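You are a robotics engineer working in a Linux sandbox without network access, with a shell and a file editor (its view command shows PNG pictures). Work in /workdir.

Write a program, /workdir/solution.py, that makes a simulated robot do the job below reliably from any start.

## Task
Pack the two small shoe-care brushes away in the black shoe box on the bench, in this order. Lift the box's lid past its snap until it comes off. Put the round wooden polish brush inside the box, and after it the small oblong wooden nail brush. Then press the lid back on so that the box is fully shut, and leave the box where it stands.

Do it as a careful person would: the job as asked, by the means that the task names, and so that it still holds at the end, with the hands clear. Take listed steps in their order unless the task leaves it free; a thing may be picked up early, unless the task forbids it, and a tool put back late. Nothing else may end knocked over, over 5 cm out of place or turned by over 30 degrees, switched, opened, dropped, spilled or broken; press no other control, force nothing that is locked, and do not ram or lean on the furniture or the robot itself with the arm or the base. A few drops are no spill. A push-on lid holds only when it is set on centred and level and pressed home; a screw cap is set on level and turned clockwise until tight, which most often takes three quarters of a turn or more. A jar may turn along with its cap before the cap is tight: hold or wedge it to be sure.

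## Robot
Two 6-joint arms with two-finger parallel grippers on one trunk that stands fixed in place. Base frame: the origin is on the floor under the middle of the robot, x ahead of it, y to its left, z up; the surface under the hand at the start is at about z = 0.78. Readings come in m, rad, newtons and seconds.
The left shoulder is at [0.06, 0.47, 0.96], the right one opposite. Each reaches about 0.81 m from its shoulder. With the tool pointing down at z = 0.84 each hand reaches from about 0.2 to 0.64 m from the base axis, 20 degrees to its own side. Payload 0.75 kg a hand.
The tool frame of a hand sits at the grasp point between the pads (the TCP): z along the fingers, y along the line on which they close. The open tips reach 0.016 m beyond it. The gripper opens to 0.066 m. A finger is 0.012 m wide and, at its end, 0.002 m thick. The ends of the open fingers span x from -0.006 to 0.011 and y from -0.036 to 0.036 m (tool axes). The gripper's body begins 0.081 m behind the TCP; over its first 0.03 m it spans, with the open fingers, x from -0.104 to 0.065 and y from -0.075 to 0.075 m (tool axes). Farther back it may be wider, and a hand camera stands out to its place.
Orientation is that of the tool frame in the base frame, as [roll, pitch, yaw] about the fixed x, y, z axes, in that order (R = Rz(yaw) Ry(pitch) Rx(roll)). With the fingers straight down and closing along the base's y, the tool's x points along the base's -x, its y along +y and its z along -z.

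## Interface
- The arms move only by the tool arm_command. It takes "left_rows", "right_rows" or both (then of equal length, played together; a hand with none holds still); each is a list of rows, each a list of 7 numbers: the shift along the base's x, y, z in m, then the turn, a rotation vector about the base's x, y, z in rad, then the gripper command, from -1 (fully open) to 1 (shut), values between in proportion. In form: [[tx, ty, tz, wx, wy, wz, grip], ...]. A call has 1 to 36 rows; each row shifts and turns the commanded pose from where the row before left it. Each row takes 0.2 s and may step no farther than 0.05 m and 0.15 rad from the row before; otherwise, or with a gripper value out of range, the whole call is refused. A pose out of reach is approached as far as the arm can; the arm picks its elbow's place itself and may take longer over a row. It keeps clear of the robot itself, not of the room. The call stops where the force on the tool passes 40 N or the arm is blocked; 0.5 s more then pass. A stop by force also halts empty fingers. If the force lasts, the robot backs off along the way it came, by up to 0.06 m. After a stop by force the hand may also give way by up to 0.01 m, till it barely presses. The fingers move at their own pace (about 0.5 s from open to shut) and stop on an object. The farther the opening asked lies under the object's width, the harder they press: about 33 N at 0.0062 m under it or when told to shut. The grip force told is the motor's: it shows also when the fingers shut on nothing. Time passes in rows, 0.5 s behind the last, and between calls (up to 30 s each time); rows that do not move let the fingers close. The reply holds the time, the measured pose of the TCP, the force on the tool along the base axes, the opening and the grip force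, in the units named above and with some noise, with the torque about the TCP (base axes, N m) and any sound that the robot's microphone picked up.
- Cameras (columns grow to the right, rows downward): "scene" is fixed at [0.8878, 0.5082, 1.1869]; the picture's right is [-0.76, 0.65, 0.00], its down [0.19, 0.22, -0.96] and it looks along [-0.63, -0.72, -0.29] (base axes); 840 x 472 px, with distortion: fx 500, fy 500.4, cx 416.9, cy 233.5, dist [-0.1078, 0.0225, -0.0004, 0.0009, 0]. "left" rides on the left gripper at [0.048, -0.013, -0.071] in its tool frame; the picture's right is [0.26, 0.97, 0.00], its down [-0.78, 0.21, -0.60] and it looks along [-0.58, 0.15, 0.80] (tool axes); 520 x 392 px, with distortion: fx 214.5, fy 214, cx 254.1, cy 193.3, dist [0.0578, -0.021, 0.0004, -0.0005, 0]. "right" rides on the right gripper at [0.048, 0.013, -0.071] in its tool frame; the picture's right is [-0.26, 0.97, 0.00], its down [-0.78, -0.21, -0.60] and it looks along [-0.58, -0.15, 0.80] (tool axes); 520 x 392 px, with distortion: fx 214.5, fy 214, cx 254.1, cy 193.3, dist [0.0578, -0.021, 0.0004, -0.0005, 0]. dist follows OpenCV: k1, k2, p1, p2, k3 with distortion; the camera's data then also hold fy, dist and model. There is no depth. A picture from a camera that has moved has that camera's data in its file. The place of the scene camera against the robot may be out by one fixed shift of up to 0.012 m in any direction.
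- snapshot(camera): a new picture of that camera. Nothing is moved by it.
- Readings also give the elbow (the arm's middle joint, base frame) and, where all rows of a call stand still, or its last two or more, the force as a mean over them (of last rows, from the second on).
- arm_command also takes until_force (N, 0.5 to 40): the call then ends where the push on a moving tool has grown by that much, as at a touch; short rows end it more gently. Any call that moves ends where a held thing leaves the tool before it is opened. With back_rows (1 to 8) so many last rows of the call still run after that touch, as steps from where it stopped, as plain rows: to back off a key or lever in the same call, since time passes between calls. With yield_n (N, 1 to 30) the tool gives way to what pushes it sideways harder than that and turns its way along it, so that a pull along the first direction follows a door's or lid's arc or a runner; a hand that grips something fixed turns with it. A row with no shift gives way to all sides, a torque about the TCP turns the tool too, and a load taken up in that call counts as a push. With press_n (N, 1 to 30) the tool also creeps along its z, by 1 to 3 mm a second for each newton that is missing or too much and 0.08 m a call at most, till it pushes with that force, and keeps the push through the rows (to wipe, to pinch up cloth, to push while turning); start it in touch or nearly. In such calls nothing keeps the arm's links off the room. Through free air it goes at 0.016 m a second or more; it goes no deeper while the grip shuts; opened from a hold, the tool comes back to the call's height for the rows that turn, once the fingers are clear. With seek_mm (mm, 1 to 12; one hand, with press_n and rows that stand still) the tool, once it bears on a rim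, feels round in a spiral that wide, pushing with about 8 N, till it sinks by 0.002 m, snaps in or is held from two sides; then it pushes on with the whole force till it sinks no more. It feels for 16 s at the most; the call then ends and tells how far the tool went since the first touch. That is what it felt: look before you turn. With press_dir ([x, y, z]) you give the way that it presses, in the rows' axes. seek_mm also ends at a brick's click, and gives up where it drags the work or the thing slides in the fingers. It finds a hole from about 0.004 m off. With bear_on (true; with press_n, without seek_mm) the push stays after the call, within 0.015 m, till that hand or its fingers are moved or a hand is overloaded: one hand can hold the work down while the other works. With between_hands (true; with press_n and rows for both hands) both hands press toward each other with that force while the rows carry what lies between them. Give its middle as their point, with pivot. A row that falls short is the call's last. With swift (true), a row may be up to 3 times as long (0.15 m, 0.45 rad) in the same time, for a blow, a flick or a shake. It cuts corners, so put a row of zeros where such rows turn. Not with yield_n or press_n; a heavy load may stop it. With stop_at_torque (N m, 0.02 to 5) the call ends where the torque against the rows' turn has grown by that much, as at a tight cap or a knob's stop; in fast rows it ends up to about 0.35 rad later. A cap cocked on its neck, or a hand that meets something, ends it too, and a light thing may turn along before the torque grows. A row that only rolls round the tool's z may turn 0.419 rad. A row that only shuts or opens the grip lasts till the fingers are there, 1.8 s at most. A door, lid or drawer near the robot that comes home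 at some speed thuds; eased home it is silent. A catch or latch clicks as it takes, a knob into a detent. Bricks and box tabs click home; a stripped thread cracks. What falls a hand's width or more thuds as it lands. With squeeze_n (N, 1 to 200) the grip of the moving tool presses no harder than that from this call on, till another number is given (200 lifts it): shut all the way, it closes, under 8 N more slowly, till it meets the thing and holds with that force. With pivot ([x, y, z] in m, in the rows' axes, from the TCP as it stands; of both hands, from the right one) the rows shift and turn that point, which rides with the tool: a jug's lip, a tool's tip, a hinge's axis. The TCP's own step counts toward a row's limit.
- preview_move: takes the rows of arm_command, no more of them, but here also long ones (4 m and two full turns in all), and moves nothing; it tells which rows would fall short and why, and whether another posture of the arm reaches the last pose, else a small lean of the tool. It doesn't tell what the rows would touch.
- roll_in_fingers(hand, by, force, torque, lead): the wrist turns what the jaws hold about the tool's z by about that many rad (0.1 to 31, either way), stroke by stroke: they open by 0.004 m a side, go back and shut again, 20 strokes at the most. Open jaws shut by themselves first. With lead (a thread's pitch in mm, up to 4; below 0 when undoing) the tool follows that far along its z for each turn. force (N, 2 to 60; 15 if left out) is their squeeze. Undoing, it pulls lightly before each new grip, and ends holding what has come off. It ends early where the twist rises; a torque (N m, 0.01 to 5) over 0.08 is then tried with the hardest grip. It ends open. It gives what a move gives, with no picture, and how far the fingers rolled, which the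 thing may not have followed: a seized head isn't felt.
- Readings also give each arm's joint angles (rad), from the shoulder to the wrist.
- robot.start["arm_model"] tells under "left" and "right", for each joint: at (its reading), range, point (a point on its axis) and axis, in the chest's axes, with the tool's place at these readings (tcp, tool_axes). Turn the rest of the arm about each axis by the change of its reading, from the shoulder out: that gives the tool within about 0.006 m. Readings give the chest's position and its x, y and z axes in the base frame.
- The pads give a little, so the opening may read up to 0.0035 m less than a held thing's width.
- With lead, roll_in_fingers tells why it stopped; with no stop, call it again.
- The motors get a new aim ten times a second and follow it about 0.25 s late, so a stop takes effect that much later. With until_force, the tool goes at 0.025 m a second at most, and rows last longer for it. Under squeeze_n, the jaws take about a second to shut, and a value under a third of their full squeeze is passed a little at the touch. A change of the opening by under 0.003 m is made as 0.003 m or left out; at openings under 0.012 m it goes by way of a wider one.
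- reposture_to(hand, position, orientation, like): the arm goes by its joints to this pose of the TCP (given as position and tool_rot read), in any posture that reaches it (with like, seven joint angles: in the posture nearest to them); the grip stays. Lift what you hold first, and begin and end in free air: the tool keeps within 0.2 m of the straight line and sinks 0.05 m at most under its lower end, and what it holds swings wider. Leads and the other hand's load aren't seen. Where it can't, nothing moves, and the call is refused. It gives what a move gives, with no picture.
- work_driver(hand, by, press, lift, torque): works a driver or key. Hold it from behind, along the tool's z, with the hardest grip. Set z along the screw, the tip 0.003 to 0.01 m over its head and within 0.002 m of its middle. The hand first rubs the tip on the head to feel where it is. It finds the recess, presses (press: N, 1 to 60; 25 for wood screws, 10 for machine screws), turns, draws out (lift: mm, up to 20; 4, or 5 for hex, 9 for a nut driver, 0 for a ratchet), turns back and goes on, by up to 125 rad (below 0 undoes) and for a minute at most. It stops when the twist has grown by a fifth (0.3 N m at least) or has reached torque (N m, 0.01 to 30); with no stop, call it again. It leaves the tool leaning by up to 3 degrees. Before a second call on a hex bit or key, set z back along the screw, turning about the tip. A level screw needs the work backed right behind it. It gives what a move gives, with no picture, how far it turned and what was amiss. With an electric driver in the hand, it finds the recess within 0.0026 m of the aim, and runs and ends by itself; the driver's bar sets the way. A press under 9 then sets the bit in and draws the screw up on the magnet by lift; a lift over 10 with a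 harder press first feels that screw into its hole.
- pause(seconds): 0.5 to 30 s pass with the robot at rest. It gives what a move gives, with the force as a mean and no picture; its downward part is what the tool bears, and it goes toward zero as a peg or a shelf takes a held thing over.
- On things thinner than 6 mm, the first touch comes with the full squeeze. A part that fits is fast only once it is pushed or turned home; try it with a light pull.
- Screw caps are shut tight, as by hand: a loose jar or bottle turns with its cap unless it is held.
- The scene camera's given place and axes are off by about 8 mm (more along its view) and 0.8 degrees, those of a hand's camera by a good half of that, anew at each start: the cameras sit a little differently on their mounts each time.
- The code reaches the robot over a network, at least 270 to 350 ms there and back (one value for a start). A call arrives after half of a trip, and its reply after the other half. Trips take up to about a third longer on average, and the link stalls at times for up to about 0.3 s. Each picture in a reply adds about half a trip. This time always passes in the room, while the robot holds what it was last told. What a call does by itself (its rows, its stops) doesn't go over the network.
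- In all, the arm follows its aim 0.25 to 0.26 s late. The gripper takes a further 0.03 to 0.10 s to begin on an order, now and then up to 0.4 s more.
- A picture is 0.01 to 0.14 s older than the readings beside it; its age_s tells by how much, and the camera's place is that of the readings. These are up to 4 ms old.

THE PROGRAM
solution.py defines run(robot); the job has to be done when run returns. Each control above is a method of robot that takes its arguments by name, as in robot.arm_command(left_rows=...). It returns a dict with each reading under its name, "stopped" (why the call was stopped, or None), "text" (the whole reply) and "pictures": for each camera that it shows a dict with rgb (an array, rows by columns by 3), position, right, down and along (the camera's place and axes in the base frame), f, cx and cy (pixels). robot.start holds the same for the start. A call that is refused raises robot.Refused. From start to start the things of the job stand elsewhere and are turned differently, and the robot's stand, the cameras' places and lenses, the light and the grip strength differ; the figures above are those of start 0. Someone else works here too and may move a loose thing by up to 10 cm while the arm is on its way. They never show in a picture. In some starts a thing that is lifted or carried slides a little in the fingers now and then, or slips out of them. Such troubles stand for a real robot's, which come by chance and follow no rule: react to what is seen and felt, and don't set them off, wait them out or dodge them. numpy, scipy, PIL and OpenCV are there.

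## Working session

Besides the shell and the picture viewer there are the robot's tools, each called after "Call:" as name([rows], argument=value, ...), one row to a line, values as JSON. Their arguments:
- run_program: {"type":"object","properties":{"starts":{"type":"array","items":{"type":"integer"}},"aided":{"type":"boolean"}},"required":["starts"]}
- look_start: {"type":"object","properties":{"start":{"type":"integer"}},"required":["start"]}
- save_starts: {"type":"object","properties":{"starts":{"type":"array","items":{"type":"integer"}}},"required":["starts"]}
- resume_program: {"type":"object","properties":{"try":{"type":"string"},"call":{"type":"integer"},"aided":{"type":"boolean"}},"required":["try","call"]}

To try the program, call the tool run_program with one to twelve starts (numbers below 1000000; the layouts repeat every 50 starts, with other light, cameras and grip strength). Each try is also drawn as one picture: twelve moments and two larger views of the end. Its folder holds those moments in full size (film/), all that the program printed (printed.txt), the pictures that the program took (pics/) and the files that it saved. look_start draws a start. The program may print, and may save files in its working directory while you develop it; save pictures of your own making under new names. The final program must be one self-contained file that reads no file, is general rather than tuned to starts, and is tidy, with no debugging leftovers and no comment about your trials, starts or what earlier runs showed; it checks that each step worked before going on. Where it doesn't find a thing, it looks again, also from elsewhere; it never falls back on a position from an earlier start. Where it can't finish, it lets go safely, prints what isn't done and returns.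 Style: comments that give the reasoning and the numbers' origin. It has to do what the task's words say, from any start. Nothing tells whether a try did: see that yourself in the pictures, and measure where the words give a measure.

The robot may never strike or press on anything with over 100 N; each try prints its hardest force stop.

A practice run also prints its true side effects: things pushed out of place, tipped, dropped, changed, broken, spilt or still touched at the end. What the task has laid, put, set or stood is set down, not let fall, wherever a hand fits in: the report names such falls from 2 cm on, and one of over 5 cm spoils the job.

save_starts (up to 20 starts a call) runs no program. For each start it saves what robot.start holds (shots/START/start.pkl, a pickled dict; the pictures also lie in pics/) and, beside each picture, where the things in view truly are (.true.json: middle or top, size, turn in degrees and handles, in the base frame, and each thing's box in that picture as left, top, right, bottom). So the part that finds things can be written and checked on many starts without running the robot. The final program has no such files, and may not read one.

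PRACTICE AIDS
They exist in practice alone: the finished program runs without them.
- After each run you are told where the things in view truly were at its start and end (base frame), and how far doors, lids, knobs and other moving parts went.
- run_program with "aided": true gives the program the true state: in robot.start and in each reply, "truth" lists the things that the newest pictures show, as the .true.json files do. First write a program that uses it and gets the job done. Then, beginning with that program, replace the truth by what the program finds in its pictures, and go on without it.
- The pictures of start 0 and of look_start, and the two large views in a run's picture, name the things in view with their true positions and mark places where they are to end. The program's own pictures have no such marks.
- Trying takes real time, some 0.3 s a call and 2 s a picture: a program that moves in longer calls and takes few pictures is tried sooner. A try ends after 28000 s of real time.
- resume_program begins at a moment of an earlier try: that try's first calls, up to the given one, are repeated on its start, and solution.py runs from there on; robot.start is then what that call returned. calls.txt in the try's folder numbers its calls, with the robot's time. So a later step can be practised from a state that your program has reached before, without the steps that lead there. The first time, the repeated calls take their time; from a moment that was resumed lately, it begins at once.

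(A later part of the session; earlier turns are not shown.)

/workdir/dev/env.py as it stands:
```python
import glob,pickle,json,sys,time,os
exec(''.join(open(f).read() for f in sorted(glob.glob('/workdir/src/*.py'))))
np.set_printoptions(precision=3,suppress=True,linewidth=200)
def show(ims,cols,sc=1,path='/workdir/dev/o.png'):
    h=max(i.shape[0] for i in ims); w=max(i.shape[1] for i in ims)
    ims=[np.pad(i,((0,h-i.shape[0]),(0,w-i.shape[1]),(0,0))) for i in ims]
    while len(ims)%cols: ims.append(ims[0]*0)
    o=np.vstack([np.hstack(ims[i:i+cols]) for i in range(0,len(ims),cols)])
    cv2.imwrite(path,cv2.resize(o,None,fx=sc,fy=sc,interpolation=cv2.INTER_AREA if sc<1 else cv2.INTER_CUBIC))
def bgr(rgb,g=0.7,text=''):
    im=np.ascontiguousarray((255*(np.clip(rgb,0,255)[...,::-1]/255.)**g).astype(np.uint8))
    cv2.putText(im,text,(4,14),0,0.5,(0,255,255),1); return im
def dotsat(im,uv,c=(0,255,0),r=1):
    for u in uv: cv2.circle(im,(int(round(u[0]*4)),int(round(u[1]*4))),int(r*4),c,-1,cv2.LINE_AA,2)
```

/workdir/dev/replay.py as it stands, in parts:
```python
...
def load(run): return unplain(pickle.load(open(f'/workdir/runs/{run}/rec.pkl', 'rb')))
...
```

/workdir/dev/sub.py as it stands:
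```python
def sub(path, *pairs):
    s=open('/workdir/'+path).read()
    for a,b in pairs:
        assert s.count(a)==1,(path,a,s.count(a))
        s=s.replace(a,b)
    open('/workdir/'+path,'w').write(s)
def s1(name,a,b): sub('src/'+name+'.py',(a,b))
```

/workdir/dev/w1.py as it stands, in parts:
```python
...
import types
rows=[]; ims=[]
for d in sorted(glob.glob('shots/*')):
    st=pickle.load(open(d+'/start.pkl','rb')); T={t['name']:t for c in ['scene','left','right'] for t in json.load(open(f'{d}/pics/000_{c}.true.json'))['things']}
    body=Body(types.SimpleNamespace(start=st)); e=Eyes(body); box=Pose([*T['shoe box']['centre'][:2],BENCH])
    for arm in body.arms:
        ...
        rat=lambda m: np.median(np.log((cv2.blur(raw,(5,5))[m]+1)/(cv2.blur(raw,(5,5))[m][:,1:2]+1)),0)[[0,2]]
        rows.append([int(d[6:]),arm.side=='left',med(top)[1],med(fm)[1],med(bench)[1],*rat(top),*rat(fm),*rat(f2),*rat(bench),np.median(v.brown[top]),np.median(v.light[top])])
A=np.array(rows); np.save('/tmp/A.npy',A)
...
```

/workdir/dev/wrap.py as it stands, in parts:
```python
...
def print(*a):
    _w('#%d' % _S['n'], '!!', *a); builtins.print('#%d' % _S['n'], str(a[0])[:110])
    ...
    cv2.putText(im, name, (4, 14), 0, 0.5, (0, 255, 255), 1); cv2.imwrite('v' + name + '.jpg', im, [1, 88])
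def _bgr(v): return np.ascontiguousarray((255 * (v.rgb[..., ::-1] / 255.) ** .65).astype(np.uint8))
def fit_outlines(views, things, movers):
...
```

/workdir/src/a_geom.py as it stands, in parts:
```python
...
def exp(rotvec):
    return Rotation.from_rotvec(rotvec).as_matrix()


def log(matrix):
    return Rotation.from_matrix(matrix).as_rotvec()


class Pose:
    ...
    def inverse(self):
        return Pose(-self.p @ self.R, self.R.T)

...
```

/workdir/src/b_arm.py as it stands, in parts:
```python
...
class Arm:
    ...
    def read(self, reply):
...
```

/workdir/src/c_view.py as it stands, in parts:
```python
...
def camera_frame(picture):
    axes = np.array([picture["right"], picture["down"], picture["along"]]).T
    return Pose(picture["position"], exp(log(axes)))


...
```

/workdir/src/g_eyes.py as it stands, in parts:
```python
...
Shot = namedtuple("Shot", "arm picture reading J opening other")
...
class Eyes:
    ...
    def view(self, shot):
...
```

```bash
cd /workdir; export OMP_NUM_THREADS=1 OPENBLAS_NUM_THREADS=1; sed -i 's/np.median(v.light\[top\])\])/np.median(v.light[top]),*np.log(raw[fm|f2].mean(0)),*np.log(raw.mean((0,1))),*np.log(np.median(raw[v.free>0],0)),*np.log(np.median(raw[fm|f2],0))])/' dev/w1.py; cat >> dev/w1.py <<'E'
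for n,k in (('fing mean',15),('all mean',18),('free median',21),('fing median',24)):
    c=A[:,[k,k+2]]-A[:,k+1:k+2]; D=A[:,5:7]-c; Db=A[:,11:13]-c; L=np.log(A[:,[2,4]])-A[:,k+1:k+2]
    print(n,np.exp(np.median(A[:,k:k+3],0)),'top',D.std(0),np.abs(D-D.mean(0)).max(0),'bench',Db.std(0),'level',L.std(0),np.abs(L-L.mean(0)).max(0))
print(A[:,5:7].std(0),A[:,11:13].std(0),np.log(A[:,[2,4]]).std(0))
print(A[np.argsort(A[:,2])[[0,1,2,3,-4,-3,-2,-1]]][:,:5])
E
python3 dev/w1.py | tail -13
```

```text
fing mean [48.926 43.754 41.891] top [0.05  0.045] [0.124 0.118] bench [0.063 0.048] level [0.174 0.201] [0.986 0.626]
all mean [109.204  90.061  76.832] top [0.014 0.019] [0.064 0.054] bench [0.028 0.025] level [0.118 0.138] [0.963 0.633]
free median [150.    109.499  84.   ] top [0.049 0.017] [0.171 0.05 ] bench [0.036 0.017] level [0.114 0.132] [0.953 0.68 ]
fing median [33. 30. 29.] top [0.025 0.03 ] [0.091 0.076] bench [0.034 0.031] level [0.138 0.162] [1.048 0.659]
[0.038 0.038] [0.046 0.041] [0.141 0.173]
[[304.   1.  45.  30. 142.]
 [265.   1.  46.  35. 167.]
 [262.   1.  75.  21. 109.]
 [368.   1.  80.  24. 120.]
 [258.   1. 129.  34. 166.]
 [  2.   0. 130.  38. 172.]
 [253.   0. 133.  35. 154.]
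 [251.   1. 150.  53. 189.]]
```

```bash
cd /workdir; export OMP_NUM_THREADS=1 OPENBLAS_NUM_THREADS=1; python3 - <<'E'
s=open('dev/w1.py').read()
s=s.replace("*np.log(np.median(raw[fm|f2],0))])","*np.log(np.median(raw[fm|f2],0)),*grey(raw,33),*grey(raw,50),*grey(raw,60)])").replace("rows=[]; ims=[]","""rows=[]; ims=[]
def grey(raw,p):
    rgb=cv2.blur(raw,(5,5)).reshape(-1,3); w=rgb[:,0]/(rgb[:,2]+1); return np.log(rgb[w<np.percentile(w,p)].mean(0))
""").replace("('fing median',24))","('fing median',24),('g33',27),('g50',30),('g60',33))")
open('dev/w1.py','w').write(s)
E
python3 dev/w1.py | grep -E "^g[356]|all mean"; python3 - <<'E'
exec(open('/workdir/dev/env.py').read())
show([bgr(pickle.load(open(f'shots/{i}/start.pkl','rb'))['pictures'][c]['rgb'],1,str(i)) for i,c in ((304,'left'),(265,'left'),(251,'left'),(251,'right'),(262,'left'),(355,'right'))],3,.8)
E
```

```text
all mean [109.204  90.061  76.832] top [0.014 0.019] [0.064 0.054] bench [0.028 0.025] level [0.118 0.138] [0.963 0.633]
g33 [ 94.957  95.873 100.461] top [0.013 0.019] [0.056 0.043] bench [0.028 0.026] level [0.148 0.15 ] [1.066 0.506]
g50 [80.01  79.156 80.195] top [0.013 0.019] [0.05  0.051] bench [0.03  0.027] level [0.14  0.153] [1.019 0.559]
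g60 [81.03  78.711 77.888] top [0.017 0.023] [0.057 0.059] bench [0.033 0.031] level [0.139 0.149] [0.99  0.582]
```

View /workdir/dev/o.png

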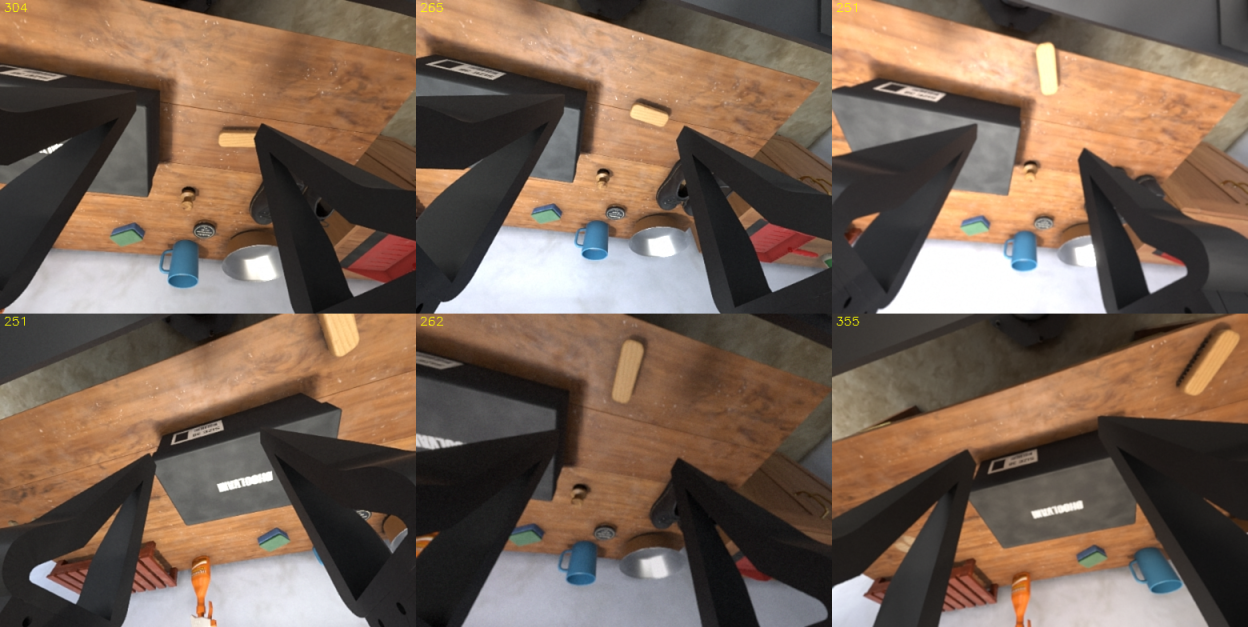

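```bash
cd /workdir; export OMP_NUM_THREADS=1 OPENBLAS_NUM_THREADS=1; cat dev/ds.py dev/dl.py dev/nbe.py dev/nbs.py; cat > /tmp/ed.py <<'E'
from sub import s1 as sub
sub('c_view','''class View:
''','''def colour_gains(picture):
    """Factors for red, green and blue that take out a camera's cast and give it a usual brightness.

    Seen from above the bench, the less red half of a picture is colourless: fingers, box, floor, wall.
    """
    rgb = cv2.blur(picture["rgb"].astype(np.float32), (5, 5)).reshape(-1, 3)
    redness = rgb[:, 0] / (rgb[:, 2] + 1)
    grey = rgb[redness < np.median(redness)].mean(0)
    return grey.mean() / grey * 90 / rgb.mean()


class View:
''')
sub('c_view','''        self.rgb = cv2.GaussianBlur(picture["rgb"].astype(np.float32), (0, 0), 0.8)
''','''        self.rgb = cv2.GaussianBlur(picture["rgb"].astype(np.float32), (0, 0), 0.8) * picture.get("gains", 1)
        self.full_red = picture.get("full_red", 255) * picture.get("gains", [1])[0]
''')
sub('e_brush','dict(rgb=rgb, f=f, cx=half, cy=half)','dict(rgb=rgb, f=f, cx=half, cy=half, full_red=view.full_red)')
sub('e_brush','red > 240','red > 0.94 * view.full_red')
sub('g_eyes','''        self.mounts, self.mounted''','''        self.gains = {arm: colour_gains(pictures[arm.side]) for arm in body.arms}
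        self.mounts, self.mounted''')
sub('g_eyes','''        return Shot(arm, picture, camera_frame(picture) * self.given[arm].inverse(), arm.J, arm.opening,
                    (other.pose, other.opening))''','''        return Shot(arm, dict(picture, gains=self.gains[arm]), camera_frame(picture) * self.given[arm].inverse(),
                    arm.J, arm.opening, (other.pose, other.opening))''')
E
cd dev; PYTHONPATH=. python3 /tmp/ed.py; sed -i 's/(255 \* (v.rgb\[..., ::-1\] \/ 255.) \*\* .65)/(255 * (v.rgb[..., ::-1].clip(0, 255) \/ 255.) ** .65)/' wrap.py; grep -n "def _bgr" wrap.py
```

```text
# build dev/ds.pkl: labelled left-camera views
exec(open('/workdir/dev/replay.py').read())
import os
out=[]
if os.path.exists('/workdir/dev/ds.pkl'): out=pickle.load(open('/workdir/dev/ds.pkl','rb'))
done={d['run'] for d in out}
for run in sorted(os.listdir('/workdir/runs')):
    if run<'020' or run in done or not os.path.exists(f'/workdir/runs/{run}/rec.pkl'): continue
    log_=open(f'/workdir/runs/{run}/log.txt').read().split('\n')
    ns={int(l.split()[0][1:]) for l in log_ if '   brushes' in l}
    collect='find_lid' not in ''.join(log_) and not any('pry' in l for l in log_)
    for r in load(run):
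        if len(r['shots'])!=1 or r['shots'][0]['arm']!='left' or not(collect or r['n'] in ns): continue
        if 'shoe box' not in r['truth']: continue
        e,shots,k=rebuild(r)
        s=e.sight(shots)
        if s.fits(0,10): e.believe(s)
        v=e.view(shots[0]); T=r['truth']; b=T['shoe box']
        tb=Pose([*b['centre'][:2],BENCH],turn(Z,b['yaw']+90)); M=e.box*tb.inverse()
        tr={}
        for n,key in (('round polish brush','R'),('nail brush','N')):
            if n in T: tr[key]=dict(p=M.at(T[n]['centre']),yaw=T[n]['yaw']+np.degrees(log(M.R)[2]),tilt=T[n]['tilt'],inbox=bool(over_box(tb,np.array(T[n]['centre']))))
        pic={k:x for k,x in shots[0].picture.items()}
        out.append(dict(run=run,n=r['n'],pic=pic,pose=(v.pose.p,v.pose.R),mount=(v.mount.p,v.mount.R),free=np.packbits(v.free),box=(e.box.p,e.box.R),lid=(e.lid.p,e.lid.R),truth=tr))
pickle.dump(out,open('/workdir/dev/ds.pkl','wb')); print(len(out))
exec(open('/workdir/dev/env.py').read())
DS=pickle.load(open('/workdir/dev/ds.pkl','rb'))
def getview(d,mode='bench'):
    v=View(d['pic'],Pose(*d['pose']),Pose(*d['mount'])); v.free=np.unpackbits(d['free']).reshape(v.free.shape)
    box,lid=Pose(*d['box']),Pose(*d['lid'])
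    v.cover((box*lid).at(LID_PART[0]),3)
    if mode=='bench': v.cover(box.at(BOX_PART[0]),3)
    else: v.free&=v.mask(box.at(cuboid([*BOX[:2]-0.016,0],BOX[2]*Z)),1)
    return v,box
def crop(v,p,im,size=120,half=0.06):
    u=v.pixels(p); r=max(int(half*v.K[0,0]/np.linalg.norm(p-v.camera.p)),8)
    M=np.array([[size/2/r,0,size/2-u[0]*size/2/r],[0,size/2/r,size/2-u[1]*size/2/r]])
    return cv2.warpAffine(im,M,(size,size),flags=cv2.INTER_LINEAR)
exec(open('/workdir/dev/dl.py').read())
cv2.setNumThreads(1)
import multiprocessing as mp
def inbox_view(d):
    v,box=getview(d); return any(t['inbox'] for t in d['truth'].values()) and over_box(box,v.on_level([[290,130]],BENCH+.03)[0])
def one(i):
    d=DS[i]; mode='box' if inbox_view(d) else 'bench'; v,box=getview(d,mode); t0=time.time()
    if mode=='box': F=find_brushes(v,True,lambda p,m:over_box(box,p,m))
    else: F=find_brushes(v,False,lambda p,m:0.22-m<p[0]<0.8+m and -0.3-m<p[1]<0.55+m)
    t0=time.time()-t0; rows=[]
    for f in F:
        key='R' if f.brush is ROUND else 'N'; ds={kk:apart(t['p'],f.spot) for kk,t in d['truth'].items()}; k=[r is f.rest for r in f.brush.rests].index(True)
        kk=min(ds,key=ds.get) if ds else None
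        lab='T' if ds.get(key,1)<0.025 and (k==0)==(d['truth'][key]['tilt']<30) else 'O' if kk and ds[kk]<0.05 else 'F'
        rows.append(dict(i=i,mode=mode,s=f.score,spot=f.spot+.02*Z,yaw=f.yaw,terms=np.zeros(1),key=key,k=k,lab=lab,err=ds.get(key,1),dist=np.linalg.norm(f.middle-v.camera.p),vis=f.visible(v)))
    want=[]; rng=np.random.default_rng(i)
    for key,t in d['truth'].items():
        b=ROUND if key=='R' else NAIL
        if t['inbox']!=(mode=='box'): continue
        f=Find(0,b,b.rests[0],t['yaw'],t['p'][:2]); w=dict(i=i,mode=mode,key=key,vis=f.visible(v),dist=np.linalg.norm(t['p']-v.camera.p))
        if mode=='bench' and w['dist']<.2 and w['vis']>.3 and t['tilt']<20:
            g=follow(v,False,f,.03); w['track']=(g.score,g.visible(v),apart(g.spot,f.spot)); w['gone']=[]
            for a in rng.uniform(0,6.3,4):
                h=f._replace(spot=f.spot+.1*np.array([np.cos(a),np.sin(a),0]))
                if h.visible(v)>.6 and all(apart(h.spot,o['p'])>.08 for o in d['truth'].values()):
                    g=follow(v,False,h,.03); w['gone'].append((g.score,g.visible(v)))
        want.append(w)
    return rows,want,t0
if __name__=='__main__':
    exec(sys.argv[2] if len(sys.argv)>2 else '')
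    with mp.Pool(2) as p: R=p.map(one,range(0,len(DS),int(sys.argv[1])),4)
    pickle.dump(R,open('/tmp/nb.pkl','wb')); print('time',np.mean([r[2] for r in R]))
import pickle,numpy as np,sys
np.set_printoptions(precision=2,suppress=True,linewidth=200)
R=pickle.load(open('/tmp/nb.pkl','rb'))
for mode in ('bench','box'):
  for key in 'RN':
    T=[];miss=[];conf=[];TT=[]
    for rows,want,_ in R:
        for w in want:
            if w['mode']==mode and w['key']==key and w['vis']>.75 and w['dist']<.55:
                t=[r for r in rows if r['lab']=='T' and r['key']==key]
                if not t: miss.append(w['i']); continue
                T.append((t[0]['s'],w['i'])); TT.append(t[0]['terms'])
                if any(r['lab']=='O' and r['s']>t[0]['s'] and np.linalg.norm((r['spot']-t[0]['spot'])[:2])<.04 for r in rows): conf.append(w['i'])
    F=sorted([(r['s'],r['i'],r['k']) for rows,_,_ in R for r in rows if r['mode']==mode and r['key']==key and r['lab']=='F'],reverse=True)
    T.sort()
    print(mode,key,'n',len(T),'median %.2f'%np.median([t[0] for t in T]) if T else '','miss',miss[:12],'conf',conf[:12])
    print('  low ',' '.join('%.2f:%d'%t for t in T[:8])); print('  false',' '.join('%.2f:%d/%d'%t for t in F[:8]))
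for key in 'RN':
    W=[w for _,want,_ in R for w in want if w['key']==key and 'track' in w]
    print(key,'track',len(W),' '.join('%.2f/v%.2f/%.0fmm:%d'%(*w['track'][:2],1000*w['track'][2],w['i']) for w in sorted(W,key=lambda w:w['track'][0])[:7]))
    print('  gone',' '.join('%.2f/v%.2f:%d'%g for g in sorted([(*g,w['i']) for w in W for g in w['gone']],reverse=True)[:8]))
53:def _bgr(v): return np.ascontiguousarray((255 * (v.rgb[..., ::-1].clip(0, 255) / 255.) ** .65).astype(np.uint8))
```

```bash
cd /workdir; ls; wc -l src/*.py
```

```text
__pycache__
dev
log.txt
old
pics
runs
shots
solution.py
src
start0
   75 src/a_geom.py
  240 src/b_arm.py
  256 src/c_view.py
   60 src/d_things.py
  176 src/e_brush.py
  183 src/f_plan.py
  213 src/g_eyes.py
  531 src/h_job.py
 1734 total
```

```bash
cd /workdir; cat src/a_geom.py src/b_arm.py
```

```text
import copy
import itertools
from collections import namedtuple

import cv2
import numpy as np
from scipy.interpolate import NearestNDInterpolator
from scipy.ndimage import gaussian_filter1d
from scipy.spatial.transform import Rotation

X, Y, Z = np.eye(3)


def unit(v):
    return np.asarray(v, float) / np.linalg.norm(v)


def units(vectors):
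    return vectors / np.linalg.norm(vectors, axis=-1, keepdims=True)


def dots(a, b):
    return np.sum(a * b, -1)


def apart(a, b):
    return np.linalg.norm(a[:2] - b[:2])


def turn(axis, degrees):
    return Rotation.from_rotvec(unit(axis) * np.radians(degrees)).as_matrix()


def exp(rotvec):
    return Rotation.from_rotvec(rotvec).as_matrix()


def log(matrix):
    return Rotation.from_matrix(matrix).as_rotvec()


class Pose:
    """A rigid frame: origin p, axes in the columns of R."""

    def __init__(self, p=(0, 0, 0), R=np.eye(3)):
        self.p, self.R = np.array(p, float), np.array(R, float)

    def __mul__(self, other):
        return Pose(self.at(other.p), self.R @ other.R)

    def at(self, points):
        return np.asarray(points, float) @ self.R.T + self.p

    def inverse(self):
        return Pose(-self.p @ self.R, self.R.T)

    def shifted(self, shift):
        return Pose(self.p + shift, self.R)

    def turned(self, R, about):
        return Pose(about + R @ (self.p - about), R @ self.R)

    def plus(self, step):
        """step: a shift and a rotation vector about the origin, both in the outer axes."""
        return Pose(self.p + step[:3], exp(step[3:]) @ self.R)

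    def minus(self, other):
        return np.r_[self.p - other.p, log(self.R @ other.R.T)]


def tool_axes(fingers, closing):
    """Tool orientation from the way the fingers point (z) and the line they close on (y)."""
    z = unit(fingers)
    y = unit(np.asarray(closing, float) - z * np.dot(closing, z))
    return np.c_[np.cross(y, z), y, z]


# ---------------------------------------------------------------- arms

FULL_OPENING = 0.066
TIP = np.array([0.0045, 0, 0.016])          # midway between the ends of the fingers, in tool axes
DOWN = tool_axes(-Z, Y)
# Distances from shoulder to wrist. Past REACH an arm can no longer be steered, and from
# EASY_REACH on, the elbow's friction reads as a force of 25 N and more.
FULL_STRETCH, REACH, EASY_REACH = 0.606, 0.594, 0.575
# A joint stands still until its command leads it by this much (rad, shoulder to wrist);
# measured by turning each joint to and fro in small steps.
DEAD_BAND = np.array([0.003, 0.019, 0.008, 0.005, 0.006, 0.006])
STIFFNESS = np.array([135, 350, 450, 100, 180, 60])     # N m a radian, from pressing on the bench
STIR = 0.003           # a joint's turn (rad) over which the lead swings to its other side


class Arm:
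    """One arm: kinematics, and commands that lead the wanted pose by the joints' friction."""

    def __init__(self, side, start):
        self.side = side
        model = start["arm_model"][side]
        chest = Pose(start["chest position"], np.array(start["chest axes"]).T)
        self.joints = [j for j, axis in enumerate(model["axis"]) if any(axis)]
        self.axes = [unit(chest.R @ model["axis"][j]) for j in self.joints]
        self.points = [chest.at(model["point"][j]) for j in self.joints]
        self.q_model = np.array(model["at"])[self.joints]
        self.tool_model = chest * Pose(model["tcp"], exp(log(np.array(model["tool_axes"]).T)))
        self.shoulder, self.wrist = self.points[1], self.tool_model.inverse().at(self.points[4])
        self.read(start)
        self.command = self.reading
        self.sag = np.zeros(6)       # what the command leads by beyond friction, learnt on the way
        self.offset = np.zeros(6)    # true joint angles minus read ones, as the cameras show them
        self.push = np.zeros(3)      # force asked for
        self.gap = FULL_OPENING      # opening asked for
        self.load = None             # pose of what the fingers hold, in the tool frame

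    def read(self, reply):
        value = lambda name: np.array(reply[f"{self.side}_{name}"], float)
        self.reading = Pose(value("position"), Rotation.from_euler("xyz", value("tool_rot")).as_matrix())
        self.q = value("joint angles")[self.joints]
        self.opening = float(value("opening"))
        self.grip_force = float(value("gripper_force"))
        self.force = value("contact_force")
        self.J = self.forward(self.q)[1]

    @property
    def pose(self):
        return self.reading.plus(self.J @ self.offset)

    def forward(self, q):
        """Tool pose and Jacobian at joint angles q."""
        link, axes, points = Pose(), [], []
        for axis, point, angle in zip(self.axes, self.points, q - self.q_model):
            axes.append(link.R @ axis)
            points.append(link.at(point))
            link = link * Pose().turned(exp(axis * angle), point)
        tool = link * self.tool_model
        return tool, np.c_[np.cross(axes, tool.p - np.array(points)), axes].T

    def solve(self, pose, q):
        """Joint angles near q for a pose, and their Jacobian."""
        tool, J = self.forward(q)
        # The last joint takes up the roll first, or a large one would flip the wrist.
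        R = tool.R.T @ pose.R
        q = q + np.eye(6)[5] * np.arctan2(R[1, 0] - R[0, 1], R[0, 0] + R[1, 1]) * (J[3:, 5] @ tool.R[:, 2])
        for _ in range(40):
            q[2] = max(q[2], 0.1)                           # the elbow bends one way only
            q[5] = (q[5] + np.pi) % (2 * np.pi) - np.pi     # the hand rolls half a turn either way
            tool, J = self.forward(q)
            miss = pose.minus(tool)
            if np.abs(miss).max() < 1e-4:
                break
            step = np.linalg.solve(J.T @ J + 1e-5 * np.eye(6), J.T @ miss)
            q += step * min(1, 0.3 / np.abs(step).max())
        return q, J

    def stretch(self, p, R):
        """Distance from shoulder to wrist for tool positions p and orientation R."""
        return np.linalg.norm(p + R @ self.wrist - self.shoulder, axis=-1)

    def bend(self, p, R):
        """Sine of the angle by which the fingers point under the forearm's line.

        Near 0 two axes of the wrist line up, and it would have to whirl to follow a short way.
        """
        way = p + R @ self.wrist - self.shoulder
        length = np.linalg.norm(way, axis=-1, keepdims=True)
        # Upper arm and forearm are equally long.
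        pitch = np.arcsin(way[..., 2:] / length) - np.arccos(np.minimum(length / FULL_STRETCH, 1))
        return dots(R[..., 2], units(way * [1, 1, 0]) * np.sin(pitch) - Z * np.cos(pitch))

    def within_reach(self, pose, ahead=0.0):
        """The pose, leant toward the shoulder as far as is needed, about a point `ahead` of the fingers."""
        # Only low down, among the things, is the way the hand leans worth a stretched arm.
        reach = np.interp(pose.p[2], [0.9, 0.97], [REACH, EASY_REACH])
        axis, point = np.cross(pose.R[:, 2], pose.p - self.shoulder), pose.at(ahead * Z)
        for _ in range(120):
            if self.stretch(pose.p, pose.R) <= reach:
                break
            pose = pose.turned(turn(axis, 0.5), point)
        return pose

    def route(self, *goals):
        """Straight ways to the goals, on which the hand turns as its joints' ranges allow."""
        path, q, p = [], self.q, self.pose.p
        for goal in map(self.within_reach, goals):
            q_goal = self.solve(goal, q)[0]
            n = int(np.abs(q_goal - q).max() / 0.4) + 1
            path += [Pose(p + (goal.p - p) * k / n, self.forward(q + (q_goal - q) * k / n)[0].R)
                     for k in range(1, n)] + [goal]
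            q, p = q_goal, goal.p
        return path

    def commands(self, path, push):
        """Commanded poses that make the hand follow the true poses of `path`.

        Each joint's command is put a dead band ahead of it on the side toward which it has to
        turn, and farther by what the force `push` takes, which sets in evenly along the path.
        A hand that only has to stand up to that force gets no lead, so that friction helps it.
        """
        band = DEAD_BAND * (distance(self.pose, path[-1]) > 1e-6)
        q, J = self.solve(self.reading, self.q)
        lead = np.linalg.lstsq(J, self.command.minus(self.reading), rcond=1e-3)[0] - self.sag
        lead = np.clip(lead - self.push @ J[:3] / STIFFNESS, -DEAD_BAND, DEAD_BAND)
        result = []
        for pose, force in zip(path, np.linspace(self.push, push, len(path) + 1)[1:]):
            pose = self.within_reach(pose)
            J = self.solve(pose.plus(-J @ self.offset), q)[1]
            pose = self.within_reach(pose.plus(-J @ self.offset))
            q_next, J = self.solve(pose, q)
            lead = np.clip(lead + 2 * band * (q_next - q) / STIR, -band, band)
            q = q_next
            result.append(pose.plus(J @ (lead + self.sag + force @ J[:3] / STIFFNESS)))
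        self.lead, self.push = lead, np.array(push, float)
        return result

    def learn_sag(self):
        """After a move through free air, what the command leads by beyond friction is sag."""
        J = self.forward(self.q)[1]
        sag = np.linalg.lstsq(J, self.command.minus(self.reading), rcond=1e-3)[0] - self.lead
        self.sag += 0.7 * (np.clip(sag, -0.05, 0.05) - self.sag)


def between(start, goals, step, swing, least=1):
    """Poses from start through the goals, at most `step` m and `swing` rad apart."""
    path = []
    for goal in goals:
        way = goal.minus(start)
        n = max(int(max(np.linalg.norm(way[:3]) / step, np.linalg.norm(way[3:]) / swing)) + 1, least)
        path += [start.plus(way * k / n) for k in range(1, n + 1)]
        start = goal
    return path


def distance(a, b):
    """How far two poses lie apart; a turn counts as the shift that it gives 0.15 m away."""
    return np.linalg.norm(a.minus(b) * [1, 1, 1, 0.15, 0.15, 0.15])


class Setback(Exception):
    """A step did not work this time."""


class Body:
    """Both arms, moved along paths of true poses."""

    def __init__(self, robot):
        self.robot = robot
        self.left, self.right = Arm("left", robot.start), Arm("right", robot.start)
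        self.arms = (self.left, self.right)
        self.sounds = ""

    def listen(self, reply):
        self.sounds += " ".join(line for line in reply["text"].splitlines() if line.startswith("heard"))

    def take(self, reply):
        self.listen(reply)
        for arm in self.arms:
            arm.read(reply)
            # Nothing that is carried here is under 0.02 m thick.
            if arm.opening < 0.018:
                arm.load = None

    def play(self, commands, rest=0):
        """Send commanded poses, one list for each arm that moves; return why they stopped short."""
        rows = {}
        for arm, poses in commands.items():
            # Rows are limited to 0.05 m and 0.15 rad.
            poses = between(arm.command, poses, 0.048, 0.145)
            grip = float(np.clip(1 - 2 * arm.gap / FULL_OPENING, -1, 1))
            rows[arm] = [[*map(float, b.minus(a)), grip] for a, b in zip([arm.command] + poses, poses)]
            arm.command = poses[-1]
        count = max(map(len, rows.values())) + rest
        for own in rows.values():
            own += [[0.0] * 6 + own[-1][6:]] * (count - len(own))
        for k in range(0, count, 36):
            reply = self.robot.arm_command(**{f"{arm.side}_rows": own[k:k + 36] for arm, own in rows.items()})
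            self.take(reply)
            if reply["stopped"] or "as far as the arm can" in reply["text"]:
                for arm in rows:
                    arm.command, arm.push = arm.reading, np.zeros(3)
                return reply["stopped"] or "a pose was out of reach"
        return None

    def move(self, goals, step=0.03, swing=0.11, least=1, push=None, touching=False, rest=0):
        """Move arms through their goals ({arm: pose or poses}), `step` m and `swing` rad a row."""
        paths = {arm: between(arm.pose, poses if isinstance(poses, list) else [poses], step, swing, least)
                 for arm, poses in goals.items()}
        for restarts in itertools.count():
            stop = self.play({arm: arm.commands(path, (push or {}).get(arm, np.zeros(3)))
                              for arm, path in paths.items()}, rest)
            if not stop:
                break
            # A stretched arm's own friction can pass the force limit; a real load bears it up.
            friction = "force" in stop and any(arm.stretch(arm.pose.p, arm.pose.R) > EASY_REACH - 0.01
                                               and arm.force[2] < 20 for arm in goals)
            if push or not friction or restarts == 3:
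                raise Setback(stop.split(";")[0])
            for arm, path in paths.items():
                paths[arm] = path[np.argmin([distance(pose, arm.pose) for pose in path]):]
        if not (touching or push):
            for arm in goals:
                arm.learn_sag()

    def settle(self, goals, within=0.002, **options):
        """Move, then correct until the readings agree with the goals."""
        self.move(goals, **options)
        ends = {arm: arm.within_reach(poses[-1] if isinstance(poses, list) else poses)
                for arm, poses in goals.items()}
        for _ in range(3):
            off = {arm: pose for arm, pose in ends.items() if distance(pose, arm.pose) > within}
            if not off:
                break
            self.move(off)

    def set_gap(self, arm, gap):
        arm.gap, arm.load = gap, None
        self.play({arm: [arm.command]}, rest=2)
```

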